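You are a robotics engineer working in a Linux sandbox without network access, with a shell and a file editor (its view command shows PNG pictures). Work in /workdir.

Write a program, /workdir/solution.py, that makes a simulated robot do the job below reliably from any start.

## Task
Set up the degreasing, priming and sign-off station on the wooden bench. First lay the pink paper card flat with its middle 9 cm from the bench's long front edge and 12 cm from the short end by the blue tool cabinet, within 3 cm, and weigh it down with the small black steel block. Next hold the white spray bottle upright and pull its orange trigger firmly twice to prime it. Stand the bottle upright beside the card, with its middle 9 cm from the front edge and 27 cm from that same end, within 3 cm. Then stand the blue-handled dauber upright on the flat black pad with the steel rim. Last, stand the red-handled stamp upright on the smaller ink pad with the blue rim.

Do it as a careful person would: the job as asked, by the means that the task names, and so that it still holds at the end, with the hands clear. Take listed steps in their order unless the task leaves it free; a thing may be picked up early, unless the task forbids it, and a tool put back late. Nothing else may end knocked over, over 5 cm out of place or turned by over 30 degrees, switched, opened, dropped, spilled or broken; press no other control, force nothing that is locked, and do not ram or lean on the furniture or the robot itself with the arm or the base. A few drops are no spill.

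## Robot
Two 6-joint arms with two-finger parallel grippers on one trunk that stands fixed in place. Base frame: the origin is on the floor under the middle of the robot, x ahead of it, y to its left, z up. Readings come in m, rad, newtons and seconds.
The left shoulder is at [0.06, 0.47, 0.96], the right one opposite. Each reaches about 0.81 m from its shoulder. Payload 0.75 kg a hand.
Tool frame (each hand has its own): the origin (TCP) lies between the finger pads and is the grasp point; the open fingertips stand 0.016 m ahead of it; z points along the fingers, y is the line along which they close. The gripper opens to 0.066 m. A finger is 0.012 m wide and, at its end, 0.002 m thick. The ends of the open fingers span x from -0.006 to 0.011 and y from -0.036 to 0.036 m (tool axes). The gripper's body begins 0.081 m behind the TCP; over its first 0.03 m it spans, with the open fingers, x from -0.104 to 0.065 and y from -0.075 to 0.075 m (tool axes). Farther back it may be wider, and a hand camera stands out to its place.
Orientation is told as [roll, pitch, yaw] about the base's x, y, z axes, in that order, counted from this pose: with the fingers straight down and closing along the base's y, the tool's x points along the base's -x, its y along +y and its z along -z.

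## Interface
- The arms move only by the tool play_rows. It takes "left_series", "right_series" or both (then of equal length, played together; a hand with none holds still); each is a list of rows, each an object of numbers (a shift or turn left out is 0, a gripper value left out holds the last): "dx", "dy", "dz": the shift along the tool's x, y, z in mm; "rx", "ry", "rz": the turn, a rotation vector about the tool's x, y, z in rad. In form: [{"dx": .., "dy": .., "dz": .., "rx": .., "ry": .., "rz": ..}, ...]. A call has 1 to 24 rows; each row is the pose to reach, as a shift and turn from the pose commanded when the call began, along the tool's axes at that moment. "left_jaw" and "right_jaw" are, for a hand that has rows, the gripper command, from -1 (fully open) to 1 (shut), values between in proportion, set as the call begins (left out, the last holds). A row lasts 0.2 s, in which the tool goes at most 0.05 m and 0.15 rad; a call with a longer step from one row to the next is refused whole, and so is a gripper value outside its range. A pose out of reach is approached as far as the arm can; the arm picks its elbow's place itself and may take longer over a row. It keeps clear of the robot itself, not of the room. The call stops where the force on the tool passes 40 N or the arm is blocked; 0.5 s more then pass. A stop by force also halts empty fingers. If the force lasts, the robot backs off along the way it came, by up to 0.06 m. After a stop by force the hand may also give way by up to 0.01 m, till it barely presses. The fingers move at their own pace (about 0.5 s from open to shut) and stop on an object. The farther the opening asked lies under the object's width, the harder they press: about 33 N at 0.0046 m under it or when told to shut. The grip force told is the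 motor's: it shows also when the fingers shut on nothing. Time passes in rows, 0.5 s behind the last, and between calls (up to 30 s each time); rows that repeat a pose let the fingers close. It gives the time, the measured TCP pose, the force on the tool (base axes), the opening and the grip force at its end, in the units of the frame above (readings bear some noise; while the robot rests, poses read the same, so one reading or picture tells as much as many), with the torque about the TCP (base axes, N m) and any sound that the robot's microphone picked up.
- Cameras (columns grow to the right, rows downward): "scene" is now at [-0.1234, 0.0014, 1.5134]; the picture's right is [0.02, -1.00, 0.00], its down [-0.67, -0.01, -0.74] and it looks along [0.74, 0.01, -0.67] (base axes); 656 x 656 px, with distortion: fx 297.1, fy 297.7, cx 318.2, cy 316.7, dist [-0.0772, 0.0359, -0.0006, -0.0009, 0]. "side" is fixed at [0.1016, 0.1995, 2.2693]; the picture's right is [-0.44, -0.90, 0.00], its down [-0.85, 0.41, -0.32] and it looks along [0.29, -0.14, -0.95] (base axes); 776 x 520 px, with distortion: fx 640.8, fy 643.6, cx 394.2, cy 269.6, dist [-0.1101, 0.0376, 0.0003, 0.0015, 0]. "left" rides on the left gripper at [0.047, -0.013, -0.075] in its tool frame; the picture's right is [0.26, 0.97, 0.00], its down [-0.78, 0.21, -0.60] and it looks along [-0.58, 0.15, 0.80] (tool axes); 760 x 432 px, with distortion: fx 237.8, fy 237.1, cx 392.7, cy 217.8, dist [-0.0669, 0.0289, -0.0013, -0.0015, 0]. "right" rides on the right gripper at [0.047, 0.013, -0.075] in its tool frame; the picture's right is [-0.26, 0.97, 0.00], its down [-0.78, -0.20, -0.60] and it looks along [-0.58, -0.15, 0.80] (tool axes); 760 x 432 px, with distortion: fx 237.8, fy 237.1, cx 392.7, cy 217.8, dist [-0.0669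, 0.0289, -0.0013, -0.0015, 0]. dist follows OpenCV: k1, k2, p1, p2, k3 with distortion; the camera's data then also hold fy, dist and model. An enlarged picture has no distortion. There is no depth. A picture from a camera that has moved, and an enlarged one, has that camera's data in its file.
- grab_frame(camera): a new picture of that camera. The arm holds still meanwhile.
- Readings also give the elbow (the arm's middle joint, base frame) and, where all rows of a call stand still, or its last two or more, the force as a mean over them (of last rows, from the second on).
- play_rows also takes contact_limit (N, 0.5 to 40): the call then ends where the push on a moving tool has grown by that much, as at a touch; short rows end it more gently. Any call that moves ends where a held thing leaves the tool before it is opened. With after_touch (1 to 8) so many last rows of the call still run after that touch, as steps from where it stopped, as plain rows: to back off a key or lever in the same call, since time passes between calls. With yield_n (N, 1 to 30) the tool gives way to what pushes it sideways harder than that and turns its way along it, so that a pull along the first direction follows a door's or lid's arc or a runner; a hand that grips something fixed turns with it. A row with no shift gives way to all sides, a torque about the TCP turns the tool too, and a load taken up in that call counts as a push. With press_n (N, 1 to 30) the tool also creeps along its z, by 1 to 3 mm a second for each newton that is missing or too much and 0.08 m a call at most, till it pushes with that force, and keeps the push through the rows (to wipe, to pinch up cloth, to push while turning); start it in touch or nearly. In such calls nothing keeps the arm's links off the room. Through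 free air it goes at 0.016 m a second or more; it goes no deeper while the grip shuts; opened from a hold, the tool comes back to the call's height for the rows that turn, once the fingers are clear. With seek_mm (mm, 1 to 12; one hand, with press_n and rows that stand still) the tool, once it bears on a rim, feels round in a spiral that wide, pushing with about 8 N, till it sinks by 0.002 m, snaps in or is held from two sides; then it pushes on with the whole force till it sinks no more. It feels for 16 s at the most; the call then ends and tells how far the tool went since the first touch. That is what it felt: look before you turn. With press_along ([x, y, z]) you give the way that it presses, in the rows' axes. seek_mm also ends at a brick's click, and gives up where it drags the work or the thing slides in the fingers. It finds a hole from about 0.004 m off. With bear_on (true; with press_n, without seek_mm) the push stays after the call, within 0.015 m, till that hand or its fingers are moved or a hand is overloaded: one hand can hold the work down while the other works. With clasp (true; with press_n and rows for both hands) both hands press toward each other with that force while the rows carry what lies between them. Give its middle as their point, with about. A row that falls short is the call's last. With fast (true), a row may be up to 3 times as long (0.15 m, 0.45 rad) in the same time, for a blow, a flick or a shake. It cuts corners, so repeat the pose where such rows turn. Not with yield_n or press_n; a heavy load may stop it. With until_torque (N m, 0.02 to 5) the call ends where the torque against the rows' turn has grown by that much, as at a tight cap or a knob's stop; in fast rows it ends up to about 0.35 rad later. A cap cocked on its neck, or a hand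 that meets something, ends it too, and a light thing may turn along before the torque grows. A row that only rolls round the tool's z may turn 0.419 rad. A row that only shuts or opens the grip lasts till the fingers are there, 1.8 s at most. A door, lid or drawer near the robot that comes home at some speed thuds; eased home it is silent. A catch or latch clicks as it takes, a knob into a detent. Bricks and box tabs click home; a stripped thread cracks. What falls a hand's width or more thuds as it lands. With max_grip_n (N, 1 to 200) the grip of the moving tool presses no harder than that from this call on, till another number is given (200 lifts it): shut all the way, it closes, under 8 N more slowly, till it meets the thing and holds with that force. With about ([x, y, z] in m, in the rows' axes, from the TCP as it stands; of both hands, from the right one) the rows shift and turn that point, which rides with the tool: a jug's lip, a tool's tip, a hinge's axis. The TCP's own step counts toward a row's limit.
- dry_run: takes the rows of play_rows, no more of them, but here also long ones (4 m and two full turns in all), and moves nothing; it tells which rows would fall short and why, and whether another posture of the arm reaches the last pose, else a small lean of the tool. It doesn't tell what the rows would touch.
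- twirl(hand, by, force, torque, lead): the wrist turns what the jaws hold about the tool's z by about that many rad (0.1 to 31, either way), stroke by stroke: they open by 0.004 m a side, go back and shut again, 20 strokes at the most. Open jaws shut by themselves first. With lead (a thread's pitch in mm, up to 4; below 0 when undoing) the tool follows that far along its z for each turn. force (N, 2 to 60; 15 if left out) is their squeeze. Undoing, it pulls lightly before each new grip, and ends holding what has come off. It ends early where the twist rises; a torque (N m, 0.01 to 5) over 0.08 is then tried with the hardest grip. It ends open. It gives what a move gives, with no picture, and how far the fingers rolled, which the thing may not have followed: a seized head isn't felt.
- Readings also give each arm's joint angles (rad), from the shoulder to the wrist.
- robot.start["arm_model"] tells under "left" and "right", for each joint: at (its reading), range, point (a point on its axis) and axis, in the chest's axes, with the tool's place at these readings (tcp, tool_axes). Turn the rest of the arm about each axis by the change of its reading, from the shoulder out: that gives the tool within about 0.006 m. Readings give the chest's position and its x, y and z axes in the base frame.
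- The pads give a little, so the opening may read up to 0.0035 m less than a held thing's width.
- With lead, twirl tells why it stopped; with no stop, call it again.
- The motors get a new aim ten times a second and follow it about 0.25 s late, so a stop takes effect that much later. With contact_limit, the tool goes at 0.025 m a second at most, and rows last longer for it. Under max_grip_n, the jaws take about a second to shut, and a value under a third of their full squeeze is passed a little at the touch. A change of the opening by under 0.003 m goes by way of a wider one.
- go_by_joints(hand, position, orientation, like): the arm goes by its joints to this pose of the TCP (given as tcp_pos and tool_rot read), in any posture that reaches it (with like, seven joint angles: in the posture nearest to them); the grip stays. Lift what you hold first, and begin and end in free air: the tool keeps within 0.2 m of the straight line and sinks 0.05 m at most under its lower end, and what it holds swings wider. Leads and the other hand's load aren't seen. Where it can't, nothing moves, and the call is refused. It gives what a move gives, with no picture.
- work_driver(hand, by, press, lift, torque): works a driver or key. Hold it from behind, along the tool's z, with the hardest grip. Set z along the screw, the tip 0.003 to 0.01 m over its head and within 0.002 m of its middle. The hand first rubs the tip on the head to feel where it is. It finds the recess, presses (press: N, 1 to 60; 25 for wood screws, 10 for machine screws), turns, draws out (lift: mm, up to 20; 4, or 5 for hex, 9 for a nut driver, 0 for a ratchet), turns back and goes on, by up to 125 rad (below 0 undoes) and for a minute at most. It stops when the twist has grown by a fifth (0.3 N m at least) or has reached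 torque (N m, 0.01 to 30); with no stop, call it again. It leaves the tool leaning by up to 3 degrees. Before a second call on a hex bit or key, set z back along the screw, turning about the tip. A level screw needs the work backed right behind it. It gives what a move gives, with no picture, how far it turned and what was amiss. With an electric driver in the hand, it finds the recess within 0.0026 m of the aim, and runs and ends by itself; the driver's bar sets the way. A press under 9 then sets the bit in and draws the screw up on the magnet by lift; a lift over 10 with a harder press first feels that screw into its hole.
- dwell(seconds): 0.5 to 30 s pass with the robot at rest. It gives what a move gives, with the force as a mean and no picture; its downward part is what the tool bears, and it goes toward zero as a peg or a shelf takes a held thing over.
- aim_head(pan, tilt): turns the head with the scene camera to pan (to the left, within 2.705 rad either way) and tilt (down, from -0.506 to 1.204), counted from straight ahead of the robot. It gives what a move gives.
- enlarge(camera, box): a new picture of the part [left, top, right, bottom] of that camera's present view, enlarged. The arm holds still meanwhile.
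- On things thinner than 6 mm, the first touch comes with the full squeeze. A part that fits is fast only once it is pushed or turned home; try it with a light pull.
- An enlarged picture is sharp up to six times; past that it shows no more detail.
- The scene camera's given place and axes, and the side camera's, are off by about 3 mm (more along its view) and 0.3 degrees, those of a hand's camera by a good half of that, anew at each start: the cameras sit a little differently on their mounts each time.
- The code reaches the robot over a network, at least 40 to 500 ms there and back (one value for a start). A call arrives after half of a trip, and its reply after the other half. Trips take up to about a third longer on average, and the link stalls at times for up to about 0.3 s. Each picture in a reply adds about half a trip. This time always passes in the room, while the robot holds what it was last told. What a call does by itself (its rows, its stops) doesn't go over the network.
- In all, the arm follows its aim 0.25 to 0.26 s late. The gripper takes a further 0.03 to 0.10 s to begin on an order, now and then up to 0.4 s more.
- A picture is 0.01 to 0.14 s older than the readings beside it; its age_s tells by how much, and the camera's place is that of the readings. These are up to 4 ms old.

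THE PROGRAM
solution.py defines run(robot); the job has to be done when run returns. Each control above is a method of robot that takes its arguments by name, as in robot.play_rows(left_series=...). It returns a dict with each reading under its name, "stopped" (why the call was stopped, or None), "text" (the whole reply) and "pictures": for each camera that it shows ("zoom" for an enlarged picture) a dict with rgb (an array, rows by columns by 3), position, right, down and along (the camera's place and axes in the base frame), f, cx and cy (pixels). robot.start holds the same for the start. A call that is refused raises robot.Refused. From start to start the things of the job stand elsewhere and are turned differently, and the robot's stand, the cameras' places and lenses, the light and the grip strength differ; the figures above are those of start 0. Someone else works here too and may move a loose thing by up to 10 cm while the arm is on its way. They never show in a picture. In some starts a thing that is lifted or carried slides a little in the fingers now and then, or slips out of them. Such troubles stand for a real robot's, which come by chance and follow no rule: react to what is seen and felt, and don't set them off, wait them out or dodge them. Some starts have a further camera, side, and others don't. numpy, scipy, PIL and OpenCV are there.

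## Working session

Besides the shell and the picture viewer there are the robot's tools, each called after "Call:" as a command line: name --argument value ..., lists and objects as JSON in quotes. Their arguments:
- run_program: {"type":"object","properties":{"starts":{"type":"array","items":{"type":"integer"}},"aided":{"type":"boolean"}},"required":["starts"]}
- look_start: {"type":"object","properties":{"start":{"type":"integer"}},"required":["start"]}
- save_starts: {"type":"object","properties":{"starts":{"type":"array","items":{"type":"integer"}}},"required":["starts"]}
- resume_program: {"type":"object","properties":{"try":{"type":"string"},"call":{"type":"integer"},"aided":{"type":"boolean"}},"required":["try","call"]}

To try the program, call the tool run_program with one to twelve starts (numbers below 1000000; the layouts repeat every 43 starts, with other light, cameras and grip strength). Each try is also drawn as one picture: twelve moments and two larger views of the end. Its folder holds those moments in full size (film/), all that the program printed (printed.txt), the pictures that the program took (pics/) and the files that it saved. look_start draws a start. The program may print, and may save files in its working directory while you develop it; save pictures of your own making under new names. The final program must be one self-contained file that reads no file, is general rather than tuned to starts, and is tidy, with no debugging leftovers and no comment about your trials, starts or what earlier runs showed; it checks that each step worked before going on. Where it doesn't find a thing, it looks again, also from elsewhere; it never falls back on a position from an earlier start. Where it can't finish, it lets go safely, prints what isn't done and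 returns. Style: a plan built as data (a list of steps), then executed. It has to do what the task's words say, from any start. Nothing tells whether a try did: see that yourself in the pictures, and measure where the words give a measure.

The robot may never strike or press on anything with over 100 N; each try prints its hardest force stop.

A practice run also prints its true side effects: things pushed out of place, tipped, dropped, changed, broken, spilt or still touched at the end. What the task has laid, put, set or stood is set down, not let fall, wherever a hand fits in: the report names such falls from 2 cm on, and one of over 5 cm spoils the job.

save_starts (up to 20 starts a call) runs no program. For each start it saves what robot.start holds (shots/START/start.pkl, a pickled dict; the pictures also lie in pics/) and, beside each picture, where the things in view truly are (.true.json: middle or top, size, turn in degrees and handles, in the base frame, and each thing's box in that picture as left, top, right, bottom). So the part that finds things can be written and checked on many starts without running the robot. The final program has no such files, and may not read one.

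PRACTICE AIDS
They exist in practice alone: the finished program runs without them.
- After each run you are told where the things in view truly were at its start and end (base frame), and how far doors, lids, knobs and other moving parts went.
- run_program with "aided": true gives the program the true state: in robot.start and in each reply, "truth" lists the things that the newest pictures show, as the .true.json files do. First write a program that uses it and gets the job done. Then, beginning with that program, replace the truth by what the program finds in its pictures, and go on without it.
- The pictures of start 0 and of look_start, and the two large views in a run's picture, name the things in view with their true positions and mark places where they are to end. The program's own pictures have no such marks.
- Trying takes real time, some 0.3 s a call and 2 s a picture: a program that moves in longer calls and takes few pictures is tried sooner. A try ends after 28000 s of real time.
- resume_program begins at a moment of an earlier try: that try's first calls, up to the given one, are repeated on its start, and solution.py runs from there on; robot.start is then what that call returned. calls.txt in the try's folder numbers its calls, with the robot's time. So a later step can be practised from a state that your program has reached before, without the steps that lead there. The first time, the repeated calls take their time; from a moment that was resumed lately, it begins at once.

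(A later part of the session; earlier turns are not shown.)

Call:
run_program --starts '[246,124,135,138,141,154]' --aided true

```text
start 246: the program ran to its end; ended at 146 s after 117 calls; force stops 0; side effects: spray is still touched; spray does not stay where it was left; picture: runs/053_start246/film.png
truly, at the start (base frame, m): index card middle [0.43, -0.243, 0.901], turned -180.0 degrees; fitting bench top top [0.73, 0.75, 0.9], turned -90.0 degrees; setting block middle [0.419, -0.429, 0.912], turned -149.0 degrees; spray bottle middle [0.404, -0.086, 1.035], turned 90.0 degrees; spray bottle trigger middle [0.404, -0.122, 1.125], turned to -0.0 degrees (shut 0.0, open 20.0); primer dauber middle [0.442, 0.313, 0.942], turned -180.0 degrees; primer pad middle [0.492, 0.078, 0.909], turned -43.0 degrees; rubber stamp middle [0.527, -0.38, 0.939], turned 61.0 degrees; ink pad middle [0.616, -0.198, 0.907], turned 54.0 degrees; plastic cup middle [0.5, 0.46, 0.95], turned -180.0 degrees; kitchen scale tare button middle [0.464, 0.625, 0.919], slid to -0.0 (shut 0.0, open 0.002); adhesive nozzle middle [0.64, 0.405, 0.93], turned -180.0 degrees; kitchen scale middle [0.55, 0.68, 0.909], turned -90.0 degrees; adhesive nozzle middle [0.67, 0.485, 0.93], turned -180.0 degrees; sponge middle [0.7, 0.3, 0.916]; adhesive nozzle middle [0.745, 0.43, 0.93], turned -180.0 degrees
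truly, at the end (base frame, m): index card middle [0.43, -0.243, 0.901], turned 180.0 degrees; fitting bench top top [0.73, 0.75, 0.9], turned -90.0 degrees; setting block middle [0.419, -0.429, 0.912], turned -149.0 degrees; spray bottle middle [0.475, -0.179, 1.049], turned 94.0 degrees; spray bottle trigger middle [0.479, -0.218, 1.138], turned to -0.0 degrees (shut 0.0, open 20.0); primer dauber middle [0.442, 0.313, 0.942], turned -180.0 degrees; primer pad middle [0.492, 0.078, 0.909], turned -43.0 degrees; rubber stamp middle [0.527, -0.38, 0.939], turned 61.0 degrees; ink pad middle [0.616, -0.198, 0.907], turned 54.0 degrees; warming oven door middle [0.711, -0.234, 1.215], turned to 0.0 degrees (shut 0.0, open 110.0); warming oven heat dial middle [0.694, -0.34, 0.972], turned to -0.0 degrees (shut 0.0, open 270.0); measuring jug middle [0.68, 0.14, 0.972], turned 20.0 degrees; right fitting bench drawer middle [0.597, 0.011, 0.777], slid to 0.0 (shut 0.0, open 0.465)
truly, parts that move: spray bottle trigger turns from 0 (shut) to 20 (open) degrees: -0 at the start, -0 to 20 on the way, -0 at the end; kitchen scale tare button slides from 0 (shut) to 2 (open) mm: -0 at the start, -0 to -0 on the way, -0 at the end; warming oven door turns from 0 (shut) to 110 (open) degrees: 0 at the start, 0 to 0 on the way, 0 at the end; right fitting bench drawer slides from 0 (shut) to 465 (open) mm: 0 at the start, 0 to 0 on the way, 0 at the end; warming oven heat dial turns from 0 (shut) to 270 (open) degrees: -0 at the start, -0 to -0 on the way, -0 at the end
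0.194 | slant 10 g27.8 F32 | in 20/20.0 | out 1 g26.3 | in 14/20.0 | out 3 g26.3 | slant 173 g28.9 F0 | 
0.198 | slant 10 g28.4 F32 | in 2/20.0 | out 2 g28.4 | in 2/20.0 | out 2 g28.4 | there were too many setbacks | {'the left arm cannot go straight there': 4}
0.201 | there were too many setbacks | {'the left arm cannot go straight there': 5, 'no way was found to move the bottle': 1}

start 124: the program ran to its end; ended at 219 s after 173 calls; force stops 0; side effects: none; picture: runs/053_start124/film.png
truly, at the start (base frame, m): index card middle [0.509, -0.088, 0.901], turned 180.0 degrees; fitting bench top top [0.78, 0.85, 0.9], turned -90.0 degrees; setting block middle [0.48, -0.32, 0.912], turned 180.0 degrees; spray bottle middle [0.505, 0.026, 1.035], turned 90.0 degrees; spray bottle trigger middle [0.505, -0.01, 1.125], turned to -0.0 degrees (shut 0.0, open 20.0); primer dauber middle [0.487, 0.31, 0.942], turned -64.0 degrees; primer pad middle [0.513, 0.168, 0.909], turned 114.0 degrees; rubber stamp middle [0.566, -0.299, 0.939], turned -94.0 degrees; ink pad middle [0.542, -0.2, 0.907], turned 17.0 degrees
truly, at the end (base frame, m): index card middle [0.509, -0.088, 0.901], turned 180.0 degrees; fitting bench top top [0.78, 0.85, 0.9], turned -90.0 degrees; setting block middle [0.48, -0.32, 0.912], turned 180.0 degrees; spray bottle middle [0.524, -0.08, 1.037], turned 73.0 degrees; spray bottle trigger middle [0.513, -0.115, 1.127], turned to -0.0 degrees (shut 0.0, open 20.0); primer dauber middle [0.487, 0.31, 0.942], turned -64.0 degrees; primer pad middle [0.513, 0.168, 0.909], turned 114.0 degrees; rubber stamp middle [0.566, -0.299, 0.939], turned -94.0 degrees; ink pad middle [0.542, -0.2, 0.907], turned 17.0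 degrees; plastic cup middle [0.55, 0.56, 0.95], turned 180.0 degrees; kitchen scale tare button middle [0.514, 0.725, 0.919], slid to -0.0 (shut 0.0, open 0.002)
truly, parts that move: spray bottle trigger turns from 0 (shut) to 20 (open) degrees: -0 at the start, -0 to 20 on the way, -0 at the end; kitchen scale tare button slides from 0 (shut) to 2 (open) mm: -0 at the start, -0 to -0 on the way, -0 at the end; right fitting bench drawer slides from 0 (shut) to 465 (open) mm: 0 at the start, 0 to 0 on the way, 0 at the end; warming oven door turns from 0 (shut) to 110 (open) degrees: 0 at the start, 0 to 0 on the way, 0 at the end; warming oven heat dial turns from 0 (shut) to 270 (open) degrees: -0 at the start, -0 to -0 on the way, -0 at the end
0.201 | slant 30 g26.3 F23 | in 14/20.0 | out 2 g26.2 | in 8/20.0 | out 5 g26.2 | 
0.194 | slant 30 g27.8 F23 | in 19/19.1 | out 2 g27.3 | in 20/20.0 | out 3 g26.8 | 
0.198 | slant 30 g27.0 F23 | in 18/20.0 | out 3 g26.4 | in 17/20.0 | out 3 g26.4 |

start 135: the program ran to its end; ended at 307 s after 183 calls; force stops 0; side effects: none; picture: runs/053_start135/film.png
truly, at the start (base frame, m): index card middle [0.456, -0.005, 0.901], turned 180.0 degrees; fitting bench top top [0.73, 0.9, 0.9], turned -90.0 degrees; setting block middle [0.495, -0.278, 0.912], turned 165.0 degrees; spray bottle middle [0.498, 0.101, 1.035], turned 90.0 degrees; spray bottle trigger middle [0.498, 0.065, 1.125], turned to -0.0 degrees (shut 0.0, open 20.0); primer dauber middle [0.493, 0.5, 0.942], turned -115.0 degrees; primer pad middle [0.474, 0.284, 0.909], turned 160.0 degrees; rubber stamp middle [0.614, -0.228, 0.939], turned -39.0 degrees; ink pad middle [0.478, -0.165, 0.907], turned -140.0 degrees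; warming oven door middle [0.711, -0.084, 1.215], turned to 0.0 degrees (shut 0.0, open 110.0)
truly, at the end (base frame, m): index card middle [0.456, -0.005, 0.901], turned 180.0 degrees; fitting bench top top [0.73, 0.9, 0.9], turned -90.0 degrees; setting block middle [0.495, -0.278, 0.912], turned 165.0 degrees; spray bottle middle [0.478, -0.025, 1.037], turned 64.0 degrees; spray bottle trigger middle [0.461, -0.058, 1.127], turned to -0.0 degrees (shut 0.0, open 20.0); primer dauber middle [0.493, 0.5, 0.942], turned -115.0 degrees; primer pad middle [0.474, 0.284, 0.909], turned 160.0 degrees; rubber stamp middle [0.614, -0.228, 0.939], turned -39.0 degrees; ink pad middle [0.478, -0.165, 0.907], turned -140.0 degrees; plastic cup middle [0.5, 0.61, 0.95], turned 180.0 degrees; kitchen scale tare button middle [0.464, 0.775, 0.919], slid to -0.0 (shut 0.0, open 0.002); adhesive nozzle middle [0.64, 0.555, 0.93], turned 180.0 degrees
truly, parts that move: spray bottle trigger turns from 0 (shut) to 20 (open) degrees: -0 at the start, -0 to 20 on the way, -0 at the end; warming oven door turns from 0 (shut) to 110 (open) degrees: 0 at the start, 0 to 0 on the way, 0 at the end; kitchen scale tare button slides from 0 (shut) to 2 (open) mm: -0 at the start, -0 to -0 on the way, -0 at the end; right fitting bench drawer slides from 0 (shut) to 465 (open) mm: 0 at the start, 0 to 0 on the way, 0 at the end; warming oven heat dial turns from 0 (shut) to 270 (open) degrees: -0 at the start, -0 to -0 on the way, -0 at the end
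0.198 | slant 0 g28.5 F33 | in 20/20.0 | out 4 g27.8 | in 17/20.0 | out 2 g27.4 | 
0.201 | slant 10 g27.8 F34 | in 11/20.0 | out 5 g27.3 | in 9/20.0 | out 4 g26.7 | 
0.194 | slant 20 g29.0 F33 | in 21/20.0 | out 4 g28.4 | in 20/20.0 | out 8 g27.7 | slant 30 g28.9 F33 |

start 138: the program ran to its end; ended at 464 s after 251 calls; force stops 0; side effects: none; picture: runs/053_start138/film.png
truly, at the start (base frame, m): index card middle [0.434, -0.218, 0.901], turned -180.0 degrees; fitting bench top top [0.73, 0.75, 0.9], turned -90.0 degrees; setting block middle [0.43, -0.42, 0.912], turned -180.0 degrees; spray bottle middle [0.427, -0.023, 1.035], turned 90.0 degrees; spray bottle trigger middle [0.427, -0.059, 1.125], turned to -0.0 degrees (shut 0.0, open 20.0); primer dauber middle [0.487, 0.369, 0.942], turned 170.0 degrees; primer pad middle [0.451, 0.137, 0.909], turned -49.0 degrees; rubber stamp middle [0.409, -0.353, 0.939], turned 79.0 degrees; ink pad middle [0.558, -0.408, 0.907], turned -74.0 degrees; plastic cup middle [0.5, 0.46, 0.95], turned -180.0 degrees; kitchen scale tare button middle [0.464, 0.625, 0.919], slid to -0.0 (shut 0.0, open 0.002); adhesive nozzle middle [0.64, 0.405, 0.93], turned -180.0 degrees; kitchen scale middle [0.55, 0.68, 0.909], turned -90.0 degrees; adhesive nozzle middle [0.67, 0.485, 0.93], turned -180.0 degrees; sponge middle [0.7, 0.3, 0.916]; adhesive nozzle middle [0.745, 0.43, 0.93], turned -180.0 degrees
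truly, at the end (base frame, m): index card middle [0.439, -0.219, 0.903], turned 179.0 degrees; fitting bench top top [0.73, 0.75, 0.9], turned -90.0 degrees; setting block middle [0.43, -0.42, 0.912], turned -180.0 degrees; spray bottle middle [0.472, -0.178, 1.037], turned 103.0 degrees; spray bottle trigger middle [0.481, -0.209, 1.129], turned to -0.0 degrees (shut 0.0, open 20.0); primer dauber middle [0.487, 0.369, 0.942], turned 170.0 degrees; primer pad middle [0.451, 0.137, 0.909], turned -49.0 degrees; rubber stamp middle [0.409, -0.353, 0.939], turned 79.0 degrees; ink pad middle [0.558, -0.408, 0.907], turned -74.0 degrees; kitchen scale tare button middle [0.464, 0.625, 0.919], slid to -0.0 (shut 0.0, open 0.002); plastic cup middle [0.5, 0.46, 0.95], turned -180.0 degrees; kitchen scale middle [0.55, 0.68, 0.909], turned -90.0 degrees
truly, parts that move: spray bottle trigger turns from 0 (shut) to 20 (open) degrees: -0 at the start, -0 to 20 on the way, -0 at the end; kitchen scale tare button slides from 0 (shut) to 2 (open) mm: -0 at the start, -0 to -0 on the way, -0 at the end; warming oven door turns from 0 (shut) to 110 (open) degrees: 0 at the start, 0 to 0 on the way, 0 at the end; right fitting bench drawer slides from 0 (shut) to 465 (open) mm: 0 at the start, 0 to 0 on the way, 0 at the end; warming oven heat dial turns from 0 (shut) to 270 (open) degrees: -0 at the start, -0 to -0 on the way, -0 at the end
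0.198 | slant 10 g32.3 F33 | in 1/20.0 | out 1 g32.3 | in 0/20.0 | out 0 g32.3 | slant 180 g30.5 F0 | 
0.201 | slant 10 g32.7 F33 | in 3/20.0 | out 3 g32.7 | in 3/20.0 | out 3 g32.7 | slant 180 g32.4 F0 | 
0.194 | slant 20 g28.6 F33 | in 12/20.0 | out 3 g28.4 | in 9/20.0 | out 9 g28.3 | slant 172 g28.9 F0 | slant 180 g27.9 F0 | slant 172 g28.5 F0 |

start 141: the program ran to its end; ended at 223 s after 167 calls; force stops 0; side effects: none; picture: runs/053_start141/film.png
truly, at the start (base frame, m): index card middle [0.431, -0.214, 0.901], turned -180.0 degrees; fitting bench top top [0.73, 0.8, 0.9], turned -90.0 degrees; setting block middle [0.466, -0.381, 0.912], turned 107.0 degrees; spray bottle middle [0.44, -0.043, 1.035], turned 90.0 degrees; spray bottle trigger middle [0.44, -0.079, 1.125], turned to -0.0 degrees (shut 0.0, open 20.0); primer dauber middle [0.501, 0.254, 0.942], turned 130.0 degrees; primer pad middle [0.508, 0.112, 0.909], turned -80.0 degrees; rubber stamp middle [0.598, -0.354, 0.939], turned 121.0 degrees; ink pad middle [0.563, -0.238, 0.907], turned 174.0 degrees; plastic cup middle [0.5, 0.51, 0.95], turned -180.0 degrees; kitchen scale tare button middle [0.464, 0.675, 0.919], slid to -0.0 (shut 0.0, open 0.002); adhesive nozzle middle [0.64, 0.455, 0.93], turned -180.0 degrees; adhesive nozzle middle [0.67, 0.535, 0.93], turned -180.0 degrees; kitchen scale middle [0.55, 0.73, 0.909], turned -90.0 degrees; sponge middle [0.7, 0.35, 0.916]; adhesive nozzle middle [0.745, 0.48, 0.93], turned -180.0 degrees
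truly, at the end (base frame, m): index card middle [0.43, -0.216, 0.901], turned 178.0 degrees; fitting bench top top [0.73, 0.8, 0.9], turned -90.0 degrees; setting block middle [0.466, -0.381, 0.912], turned 107.0 degrees; spray bottle middle [0.478, -0.126, 1.035], turned 79.0 degrees; spray bottle trigger middle [0.471, -0.162, 1.125], turned to -0.0 degrees (shut 0.0, open 20.0); primer dauber middle [0.501, 0.254, 0.942], turned 130.0 degrees; primer pad middle [0.508, 0.112, 0.909], turned -80.0 degrees; rubber stamp middle [0.598, -0.354, 0.939], turned 121.0 degrees; ink pad middle [0.563, -0.238, 0.907], turned 174.0 degrees; plastic cup middle [0.5, 0.51, 0.95], turned -180.0 degrees; kitchen scale tare button middle [0.464, 0.675, 0.919], slid to -0.0 (shut 0.0, open 0.002); kitchen scale middle [0.55, 0.73, 0.909], turned -90.0 degrees; adhesive nozzle middle [0.64, 0.455, 0.93], turned -180.0 degrees
truly, parts that move: spray bottle trigger turns from 0 (shut) to 20 (open) degrees: -0 at the start, -0 to 20 on the way, -0 at the end; kitchen scale tare button slides from 0 (shut) to 2 (open) mm: -0 at the start, -0 to -0 on the way, -0 at the end; warming oven door turns from 0 (shut) to 110 (open) degrees: 0 at the start, 0 to 0 on the way, 0 at the end; right fitting bench drawer slides from 0 (shut) to 465 (open) mm: 0 at the start, 0 to 0 on the way, 0 at the end; warming oven heat dial turns from 0 (shut) to 270 (open) degrees: -0 at the start, -0 to -0 on the way, -0 at the end
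0.201 | slant 20 g28.6 F21 | in 6/20.0 | out 5 g28.3 | in 4/20.0 | out 4 g28.2 | 
0.194 | slant 20 g28.5 F21 | in 12/20.0 | out 0 g27.0 | in 7/20.0 | out 3 g26.5 | {'the left arm cannot go straight there': 1}
0.198 | slant 30 g28.4 F21 | in 6/20.0 | out 4 g27.8 | in 2/20.0 | out 1 g28.0 | {'the left arm cannot go straight there': 1}

start 154: the program ran to its end; ended at 269 s after 197 calls; force stops 1, the hardest at 40 N; side effects: none; picture: runs/053_start154/film.png
truly, at the start (base frame, m): index card middle [0.446, -0.249, 0.901], turned 180.0 degrees; fitting bench top top [0.73, 0.75, 0.9], turned -90.0 degrees; setting block middle [0.479, -0.429, 0.912], turned -118.0 degrees; spray bottle middle [0.456, -0.095, 1.035], turned 90.0 degrees; spray bottle trigger middle [0.456, -0.131, 1.125], turned to -0.0 degrees (shut 0.0, open 20.0); primer dauber middle [0.413, 0.211, 0.942], turned 145.0 degrees; primer pad middle [0.419, 0.024, 0.909], turned 90.0 degrees; rubber stamp middle [0.547, -0.323, 0.939], turned 84.0 degrees; ink pad middle [0.638, -0.192, 0.907], turned 6.0 degrees; plastic cup middle [0.5, 0.46, 0.95], turned 180.0 degrees; kitchen scale tare button middle [0.464, 0.625, 0.919], slid to -0.0 (shut 0.0, open 0.002); adhesive nozzle middle [0.64, 0.405, 0.93], turned 180.0 degrees; kitchen scale middle [0.55, 0.68, 0.909], turned -90.0 degrees; adhesive nozzle middle [0.67, 0.485, 0.93], turned 180.0 degrees; sponge middle [0.7, 0.3, 0.916]; adhesive nozzle middle [0.745, 0.43, 0.93], turned 180.0 degrees
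truly, at the end (base frame, m): index card middle [0.446, -0.249, 0.902], turned 180.0 degrees; fitting bench top top [0.73, 0.75, 0.9], turned -90.0 degrees; setting block middle [0.479, -0.429, 0.912], turned -118.0 degrees; spray bottle middle [0.47, -0.183, 1.036], turned 86.0 degrees; spray bottle trigger middle [0.468, -0.216, 1.127], turned to -0.0 degrees (shut 0.0, open 20.0); primer dauber middle [0.413, 0.211, 0.942], turned 145.0 degrees; primer pad middle [0.419, 0.024, 0.909], turned 90.0 degrees; rubber stamp middle [0.547, -0.323, 0.939], turned 84.0 degrees; ink pad middle [0.638, -0.192, 0.907], turned 6.0 degrees; kitchen scale tare button middle [0.464, 0.625, 0.919], slid to -0.0 (shut 0.0, open 0.002); plastic cup middle [0.5, 0.46, 0.95], turned 180.0 degrees; kitchen scale middle [0.55, 0.68, 0.909], turned -90.0 degrees; adhesive nozzle middle [0.64, 0.405, 0.93], turned 180.0 degrees
truly, parts that move: spray bottle trigger turns from 0 (shut) to 20 (open) degrees: -0 at the start, -0 to 20 on the way, -0 at the end; kitchen scale tare button slides from 0 (shut) to 2 (open) mm: -0 at the start, -0 to -0 on the way, -0 at the end; warming oven door turns from 0 (shut) to 110 (open) degrees: 0 at the start, 0 to 0 on the way, 0 at the end; right fitting bench drawer slides from 0 (shut) to 465 (open) mm: 0 at the start, 0 to 0 on the way, 0 at the end; warming oven heat dial turns from 0 (shut) to 270 (open) degrees: -0 at the start, -0 to -0 on the way, -0 at the end
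0.201 | slant 20 g27.3 F33 | in 8/20.0 | out 8 g26.8 | in 9/20.0 | out 9 g26.7 | slant 172 g28.0 F0 | 
0.194 | slant 10 g28.0 F33 | in 25/20.0 | out 7 g27.2 | in 19/20.0 | out 1 g26.2 | slant 172 g29.0 F0 | 
0.198 | slant 10 g27.4 F33 | in 15/20.0 | out 6 g26.6 | in 13/20.0 | out 5 g26.6 | {'the left arm was stopped: stopped in row 4 (left hand): the force on the tool passed its limit at 40 N (the readings are from after the stop); the commanded pose is now the measured one': 1}
```

```bash
cd /workdir; ls; ls dev | head -100; wc -l dev/p[0-9]_*.py; md5sum /tmp/clean_043.py; cat dev/build.sh
```

```text
dev
dev_bak1
dev_bak10
dev_bak2
dev_bak3
dev_bak4
dev_bak5
dev_bak6
dev_bak7
dev_bak8
dev_bak9
dev_topple
m.png
m_scene.png
m_side.png
pics
runs
shots
solution.py
start0
tab.py
tab2.py
base0.py
build.sh
dbg.py
ed.py
err1.py
kin0.py
lag.py
lag2.py
lib.py
looks.py
m1.py
mf.py
mont.py
ov1.py
ov2.py
ov3.py
p0_head.py
p1_geom.py
p2_view.py
p3_things.py
p4_arm.py
p5_room.py
p6_handle.py
p7_steps.py
reg1.py
reg2.py
regs.pkl
t1.py
t10.py
t11.py
t12.py
t13.py
t14.py
t15.py
t16.py
t17.py
t18.py
t19.py
t2.py
t20.py
t21.py
t22.py
t23.py
t24.py
t25.py
t26.py
t27.py
t28.py
t29.py
t3.py
t30.py
t31.py
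t32.py
t33.py
t34.py
t35.py
t36.py
t37.py
t38.py
t39.py
t4.py
t40.py
t41.py
t42.py
t43.py
t44.py
t45.py
t46.py
t47.py
t48.py
t49.py
t5.py
t50.py
t51.py
t6.py
t7.py
t8.py
t9.py
tr.sh
tr2.sh
x1.py
x10.py
x11.py
x12.py
x2.py
x3.py
x4.py
x5.py
x6.py
x7.py
x8.py
x9.py
   40 dev/p0_head.py
   93 dev/p1_geom.py
  228 dev/p2_view.py
  264 dev/p3_things.py
  332 dev/p4_arm.py
  325 dev/p5_room.py
  405 dev/p6_handle.py
  308 dev/p7_steps.py
 1995 total
dab83c7a963bbee4122f2f96595ce83f  /tmp/clean_043.py
#!/bin/bash
# usage: build.sh [extra files appended after the parts]
cd /workdir; cat dev/p[0-9]_*.py "$@" > solution.py; python3 -c "import ast;ast.parse(open('solution.py').read())"
```

```bash
cd /workdir; cp /tmp/clean_043.py solution.py; cp /tmp/clean_043.py dev_bak10/clean_043.txt; cat dev/p0_head.py dev/p1_geom.py dev/p2_view.py
```

```text
"""Sets up the degreasing, priming and sign-off station.

The head camera finds the bench and the things on it and maps the wood grain. Pictures from the hands are
matched against that map, which tells where a hand truly is. Every move is checked against a model of the
room before it is played, and every step of PLAN is checked before the next one begins.
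Units are metres, radians and newtons; places are in the base frame unless they are said to be on the bench.
"""
import copy
import itertools
from collections import Counter
from contextlib import suppress
from dataclasses import dataclass, field, replace

import cv2
import numpy as np
from scipy.spatial.transform import Rotation

UP = np.array([0.0, 0.0, 1.0])
FINGERS_DOWN = np.diag([-1.0, 1.0, -1.0])
BENCH_HEIGHT = 0.9
BENCH_THICKNESS = 0.04
# How far the top's rounded edges reach beyond where the wood seems to end, at the front and at the short end.
BENCH_ROUNDING = np.array([0.004, 0.0015])
OVEN_FRONT = 0.33

# What the arms keep out of besides the loose things, as x, y and z ranges on the bench.
FURNISHINGS = {
    "bench": ((0.0, 0.7), (0.0, 2.4), (-0.9, 0.0)),
    "oven": ((OVEN_FRONT, 0.75), (0.018, 0.42), (0.0, 0.53)),
    "oven handle": ((0.253, OVEN_FRONT), (0.05, 0.08), (0.195, 0.43)),
    "oven dial": ((0.302, OVEN_FRONT), (0.09, 0.13), (0.05, 0.095)),
    "cabinet": ((0.18, 0.8), (-0.9, -0.17), (-0.9, 0.14)),
    "jug": ((0.238, 0.39), (0.53, 0.65), (0.0, 0.145)),
    "cup": ((0.083, 0.157), (0.873, 0.947), (0.0, 0.1)),
    "back of the bench": ((0.245, 0.7), (0.7, 1.4), (0.0, 0.065)),
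    "scale": ((0.05, 0.29), (1.03, 1.23), (0.0, 0.025)),
}
# The robot's own trunk, and the space in front of it in which the work is looked for, in the base frame.
TRUNK = (-0.4, 0.17), (-0.65, 0.65), (0.0, 0.87)
WORK_SPACE = (0.31, 0.75), (-0.5, 0.6), (0.86, 0.92)


# ---------------------------------------------------------------- geometry

class Trouble(Exception):
    """Something did not work as it should."""


class Moved(Trouble):
    """A thing is not where it was seen before, and its new place is known."""


class NoWay(Trouble):
    """No arm can do this as things stand."""


def turn(vector):
    return Rotation.from_rotvec(vector).as_matrix()


def turn_vector(matrix):
    return Rotation.from_matrix(matrix).as_rotvec()


def length(vector):
    return np.linalg.norm(vector, axis=-1)


def unit(vector):
    return vector / np.linalg.norm(vector, axis=-1, keepdims=True)


def ramp(value, low, high):
    return np.clip((value - low) / (high - low), 0.0, 1.0)


@dataclass
class Pose:
    """A place and axes. Multiplying, shifting and indexing also work on a stack of poses."""
    p: np.ndarray
    R: np.ndarray = field(default_factory=lambda: np.eye(3))

    def __mul__(self, other):
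        return Pose(self.p + (self.R @ other.p[..., None])[..., 0], self.R @ other.R)

    def __getitem__(self, index):
        return Pose(self.p[index], self.R[index])

    def inverse(self):
        return Pose(-self.R.T @ self.p, self.R.T)

    def apply(self, points):
        return np.asarray(points) @ self.R.T + self.p

    def shifted(self, shift):
        return Pose(self.p + shift, self.R)

    def nudged(self, twist):
        """Shifted by twist[:3] and turned about its own origin by twist[3:]."""
        return Pose(self.p + twist[:3], turn(twist[3:]) @ self.R)

    def twist_to(self, other):
        return np.r_[other.p - self.p, turn_vector(other.R @ self.R.T)]

    @property
    def yaw(self):
        return np.arctan2(self.R[1, 0] - self.R[0, 1], self.R[0, 0] + self.R[1, 1])


def stack(poses):
    return Pose(np.array([pose.p for pose in poses]), np.array([pose.R for pose in poses]))


def upright(place, yaw):
    return Pose(np.array(place, float), turn(UP * yaw))


def corners(xs, ys, zs):
    return np.array(list(itertools.product(xs, ys, zs)), float)


def slab(size_x, size_y, bottom, top, rounding=0.0):
    """Corner points of a box about the z axis, with its upright edges rounded off."""
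    x, y = size_x / 2, size_y / 2
    return np.vstack([corners((-x, x), (rounding - y, y - rounding), (bottom, top)),
                      corners((rounding - x, x - rounding), (-y, y), (bottom, top))])


def rings(*levels):
    """Points of a round body, from (height, radius) or (height, radius along x, radius along y)."""
    angle = np.arange(16) * np.pi / 8
    return np.vstack([np.c_[level[1] * np.cos(angle), level[-1] * np.sin(angle), np.full(16, level[0])]
                      for level in levels])


# ---------------------------------------------------------------- pictures

WOOD_TINT = np.array([0.72, 0.62, 0.48], np.float32)


class View:
    """A picture with its camera. `hidden` marks the pixels that the robot's own fingers cover."""

    def __init__(self, picture):
        self.rgb = picture["rgb"]
        u, _, vt = np.linalg.svd(np.column_stack([picture["right"], picture["down"], picture["along"]]))
        self.pose = Pose(np.array(picture["position"], float), u @ vt)
        self.focal = np.array([picture["f"], picture.get("fy", picture["f"])])
        self.centre = np.array([picture["cx"], picture["cy"]])
        self.dist = np.array(picture.get("dist", np.zeros(5)), float)
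        self.hidden = np.zeros(self.rgb.shape[:2], np.uint8)
        self.wood = WOOD_TINT * 230

    def placed(self, pose):
        view = copy.copy(self)
        view.pose = pose
        return view

    def project(self, points):
        local = (np.asarray(points) - self.pose.p) @ self.pose.R
        x, y = np.moveaxis(local[..., :2] / np.maximum(local[..., 2:], 1e-3), -1, 0)
        k1, k2, p1, p2 = self.dist[:4]
        r2 = np.minimum(x * x + y * y, 9.0)
        gain = 1 + k1 * r2 + k2 * r2 * r2
        bent = np.stack([x * gain + 2 * p1 * x * y + p2 * (r2 + 2 * x * x),
                         y * gain + 2 * p2 * x * y + p1 * (r2 + 2 * y * y)], -1)
        return np.clip(bent * self.focal + self.centre, -2e4, 2e4)

    def on_level(self, pixels, height):
        """The points at this height that are seen at these pixels."""
        matrix = np.array([[self.focal[0], 0, self.centre[0]], [0, self.focal[1], self.centre[1]], [0, 0, 1]])
        flat = cv2.undistortPoints(np.array(pixels, float).reshape(-1, 1, 2), matrix, self.dist)[:, 0]
        rays = np.c_[flat, np.ones(len(flat))] @ self.pose.R.T
        return self.pose.p + rays * (height - self.pose.p[2]) / np.minimum(rays[:, 2:], -1e-3)

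    def sample(self, points):
        """Colours at a grid of points, and which of the points are in view."""
        pixels = self.project(points).astype(np.float32)
        colours = cv2.remap(self.rgb, pixels, None, cv2.INTER_LINEAR)
        hidden = cv2.remap(self.hidden, pixels, None, cv2.INTER_NEAREST, borderValue=1)
        return colours.astype(np.float32), hidden == 0

    def balance_on(self, bench):
        """Notes what colour the bench's wood has in this picture."""
        colours, seen = self.sample(level_grid(bench, np.arange(0.005, 0.3, 0.005), np.arange(0.005, 1.0, 0.005)))
        rgb = colours[seen] + 1
        r, g, b = rgb.T
        woody = rgb[(r > 0.85 * g) & (r < 1.55 * g) & (g > 0.95 * b) & (g < 1.8 * b) & (g > 35)]
        if len(woody) > 30:
            warmth = np.log(woody[:, 0] / woody[:, 2])
            woody = woody[warmth > np.percentile(warmth, 85) - 0.14]
            self.wood = np.median(woody[woody[:, 1] >= np.percentile(woody[:, 1], 30)], axis=0)

    def balanced(self, points):
        """As sample, with the colour cast taken out: the bench's wood becomes WOOD_TINT."""
        colours, seen = self.sample(points)
        return (colours + 4) / (self.wood + 4) * WOOD_TINT, seen

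    def covered(self, hulls, margin=3):
        """The same picture with these convex bodies marked as hiding what is behind them."""
        view = copy.copy(self)
        view.hidden = self.hidden.copy()
        for hull in hulls:
            hull = hull[(hull - self.pose.p) @ self.pose.R[:, 2] > 0.003]
            if len(hull):
                outline = cv2.convexHull(self.project(hull).astype(np.int32))
                cv2.fillConvexPoly(view.hidden, outline, 1)
                cv2.polylines(view.hidden, [outline], True, 1, 2 * margin + 1)
        return view


def cue(name, colours):
    """How much each balanced colour looks like the named one, from 0 to 1."""
    r, g, b = np.moveaxis(colours, -1, 0)
    if name == "wood":
        return (ramp(np.abs(np.log(r / g) - 0.15), 0.2, 0.1) * ramp(np.abs(np.log(g / b) - 0.28), 0.22, 0.13)
                * ramp(g, 0.2, 0.34))
    if name == "pink":
        return (ramp(r * b / g ** 2, 1.12, 1.3) * ramp(r / g, 1.06, 1.16) * ramp(b / g, 0.92, 1.03)
                * ramp(b / r, 0.42, 0.55) * ramp(r, 0.2, 0.3))
    if name == "red":
        return ramp(r / g, 1.6, 2.4) * ramp(g / b, 1.7, 1.35) * ramp(b / r, 0.6, 0.45) * ramp(r, 0.12, 0.2)
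    if name == "orange":
        return ramp(r / g, 1.3, 1.5) * ramp(g / b, 1.1, 1.3) * ramp(r, 0.12, 0.2)
    if name == "blue":
        return ramp(b / r, 1.15, 1.6) * ramp(b / g, 1.05, 1.25) * ramp(b, 0.12, 0.22)
    if name == "white":
        return ramp(g / b, 1.24, 1.16) * ramp(r / b, 0.7, 0.8) * ramp(r / g, 1.35, 1.25) * ramp(g, 0.16, 0.26)
    value, palest = colours.max(-1), {"dark": 0.33, "drab": 0.6}[name]
    grey = ramp(r / b, 1.42, 1.28) * ramp(value, palest + 0.15, palest)
    return np.maximum(ramp(value, 0.36, 0.22), grey) * ramp(b / r, 1.9, 1.4) * ramp(r / g, 1.9, 1.4)


def level_grid(frame, xs, ys):
    x, y = np.meshgrid(xs, ys, indexing="ij")
    return frame.apply(np.stack([x, y, np.zeros_like(x)], -1))


def fit_line(along, across):
    """Slope and offset of the line that most of the points lie on."""
    slopes = np.linspace(-0.2, 0.2, 81)
    offsets = np.median(across - slopes[:, None] * along, axis=1)
    misses = np.abs(across - slopes[:, None] * along - offsets[:, None])
    close = misses[np.argmax((misses < 0.003).sum(1))] < 0.003
    if close.mean() < 0.4:
        raise Trouble("the bench's edges are not clear in the picture")
    return np.polyfit(along[close], across[close], 1)


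def find_bench(view):
    """The bench's frame: at the right front corner of its top, x away from the robot, y along the front edge."""
    view.balance_on(Pose(np.array([0.4, -0.2, BENCH_HEIGHT])))
    xs, ys = np.arange(0.15, 1.0, 0.002), np.arange(-0.8, 0.7, 0.002)
    colours, seen = view.balanced(level_grid(Pose(UP * BENCH_HEIGHT), xs, ys))
    wood = cv2.morphologyEx(((cue("wood", colours) > 0.4) & seen).astype(np.uint8), cv2.MORPH_OPEN, np.ones((3, 3)))
    count, labels = cv2.connectedComponents(wood)
    areas = np.bincount(labels[xs > 0.4].ravel(), minlength=count)[1:]
    if count < 2 or areas.max() < 10000:
        raise Trouble("the bench is not in view")
    top = labels == 1 + np.argmax(areas)
    columns = np.flatnonzero(top.any(0))[25:375]
    rim = np.c_[xs[top.argmax(0)[columns]] - 0.001, ys[columns], np.full(len(columns), BENCH_HEIGHT)]
    lower_rim = view.on_level(view.project(rim), BENCH_HEIGHT - BENCH_THICKNESS)
    slope, front = fit_line(lower_rim[:, 1], lower_rim[:, 0])
    rows = np.flatnonzero(top.any(1) & (xs > front + 0.02) & (xs < front + 0.3))
    end_slope, end = fit_line(xs[rows], ys[top.argmax(1)[rows]] - 0.001)
    corner = np.linalg.solve([[1, -slope], [-end_slope, 1]], [front, end]) - BENCH_ROUNDING
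    return upright([*corner, BENCH_HEIGHT], -np.arctan(slope))


class GrainMap:
    """The bench's wood grain seen from above; a hand's picture is matched against it."""
    CELL = 0.0015
    PATCH = 28
    BORDER = 44

    def __init__(self, bench):
        self.bench = bench
        self.xs = np.arange(-self.BORDER, 220 + self.BORDER) * self.CELL
        self.ys = np.arange(-self.BORDER, 680 + self.BORDER) * self.CELL
        self.points = level_grid(bench, self.xs, self.ys)
        self.inside = np.outer((self.xs > 0.008) & (self.xs < 0.32), (self.ys > 0.008) & (self.ys < 1.02))
        self.grain = np.zeros(self.inside.shape, np.float32)
        self.known = np.zeros(self.inside.shape, np.float32)

    def grain_in(self, view, inside=True):
        colours, seen = view.balanced(self.points)
        offset = self.points - view.pose.p
        sharp = (offset ** 2).sum(-1) / np.abs(offset[..., 2]) / view.focal[0] < 0.004
        wood = ((cue("wood", colours) > 0.5) & seen & sharp & inside).astype(np.uint8)
        wood = cv2.erode(cv2.morphologyEx(wood, cv2.MORPH_CLOSE, np.ones((3, 3))), np.ones((5, 5))).astype(np.float32)
        shade = np.log(colours.sum(-1)) * wood
        fine, coarse = (cv2.GaussianBlur(shade, (0, 0), s) / (cv2.GaussianBlur(wood, (0, 0), s) + 1e-6)
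                        for s in (0.9, 3.5))
        return (np.tanh((fine - coarse) / 0.03) * wood).astype(np.float32), wood

    def add(self, view):
        grain, known = self.grain_in(view, self.inside)
        fresh = known > self.known
        self.grain[fresh], self.known[fresh] = grain[fresh], 1.0

    def likeness(self, view, reach):
        """Middles of the picture's patches, and how well each fits the map at each shift up to `reach` cells."""
        grain, known = self.grain_in(view)
        size, middles, fits = self.PATCH, [], []
        for i, j in itertools.product(*(range(reach, n - size - reach, size * 2 // 3) for n in known.shape)):
            patch = np.s_[i:i + size, j:j + size]
            window = np.s_[i - reach:i + size + reach, j - reach:j + size + reach]
            if known[patch].mean() < 0.45 or self.known[window].mean() < 0.15:
                continue
            both, mine, theirs = (cv2.matchTemplate(a, b, cv2.TM_CCORR) for a, b in (
                (self.grain[window], grain[patch]), (self.known[window], grain[patch] ** 2),
                (self.grain[window] ** 2, known[patch])))
            fits.append(both / np.sqrt((np.abs(mine) + 6) * (np.abs(theirs) + 6)))
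            middles.append(np.average(self.points[patch].reshape(-1, 3), axis=0, weights=known[patch].ravel()))
        return np.array(middles), np.array(fits)

    def shift_rates(self, points, eye, pivot):
        """By how many cells the points move on the map for each part of a twist of the hand about `pivot`."""
        rays = points - eye
        moves = np.concatenate([np.broadcast_to(np.eye(3), (len(points), 3, 3)),
                                np.cross(np.eye(3), (points - pivot)[:, None])], axis=1)
        moves = moves - rays[:, None] * moves[..., 2:] / rays[:, None, 2:]
        return (moves @ self.bench.R)[..., :2].transpose(0, 2, 1) / self.CELL

    def match(self, view, tool):
        """The tool's true pose and its covariance, from a picture taken at about `tool`; None if nothing fits."""
        mount, first = tool.inverse() * view.pose, tool
        firmness = np.diag(np.repeat([0.012, 0.06], 3) ** -2)
        random = np.random.default_rng(0)
        for reach in (24, 7, 3):
            eye = tool * mount
            middles, fits = self.likeness(view.placed(eye), reach)
            if len(middles) < 6:
                return None
            rates, side = self.shift_rates(middles, eye.p, tool.p), 2 * reach + 1
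            peaks = np.array(np.unravel_index(fits.reshape(len(fits), -1).argmax(1), (side, side))).T
            index = np.arange(len(fits))
            heights = fits[index, peaks[:, 0], peaks[:, 1]]
            shifts = peaks - float(reach)
            for axis, step in enumerate(np.eye(2, dtype=int)):
                before, after = (fits[(index, *np.clip(peaks + s * step, 0, side - 1).T)] for s in (-1, 1))
                shifts[:, axis] += 0.5 * (after - before) / (2 * heights - before - after + 1e-6)
            normal, pull = np.einsum("nij,nik->njk", rates, rates), np.einsum("nij,ni->nj", rates, shifts)
            back = firmness @ tool.twist_to(first)
            odds = np.maximum(heights, 0.01) ** 4
            draws = random.choice(len(fits), (800, 3), p=odds / odds.sum())
            twists = np.linalg.solve(normal[draws].sum(1) + firmness, (pull[draws].sum(1) + back)[..., None])[..., 0]
            cells = np.rint(np.einsum("nij,hj->hni", rates, twists)).astype(int) + reach
            in_reach = (np.abs(cells - reach) <= reach).all(-1)
            votes = fits[(index, *np.moveaxis(np.clip(cells, 0, side - 1), -1, 0))] * in_reach
            twist = twists[np.argmax((np.maximum(votes, 0) ** 2).sum(1))]
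            for slack in (3.0, 1.5, 1.0):
                miss = length(rates @ twist - shifts)
                weights = 4 * ramp(heights, 0.25, 0.7) / (1 + (miss / slack) ** 2) ** 2
                twist = np.linalg.solve(np.tensordot(weights, normal, 1) + firmness, weights @ pull + back)
            tool = tool.nudged(twist)
        agreeing = ((miss < 1.0) & (heights > 0.45)).sum()
        if agreeing < max(6, 0.3 * len(miss)):
            return None
        return tool, 6 * np.linalg.inv(np.tensordot(weights, normal, 1) + firmness)
```

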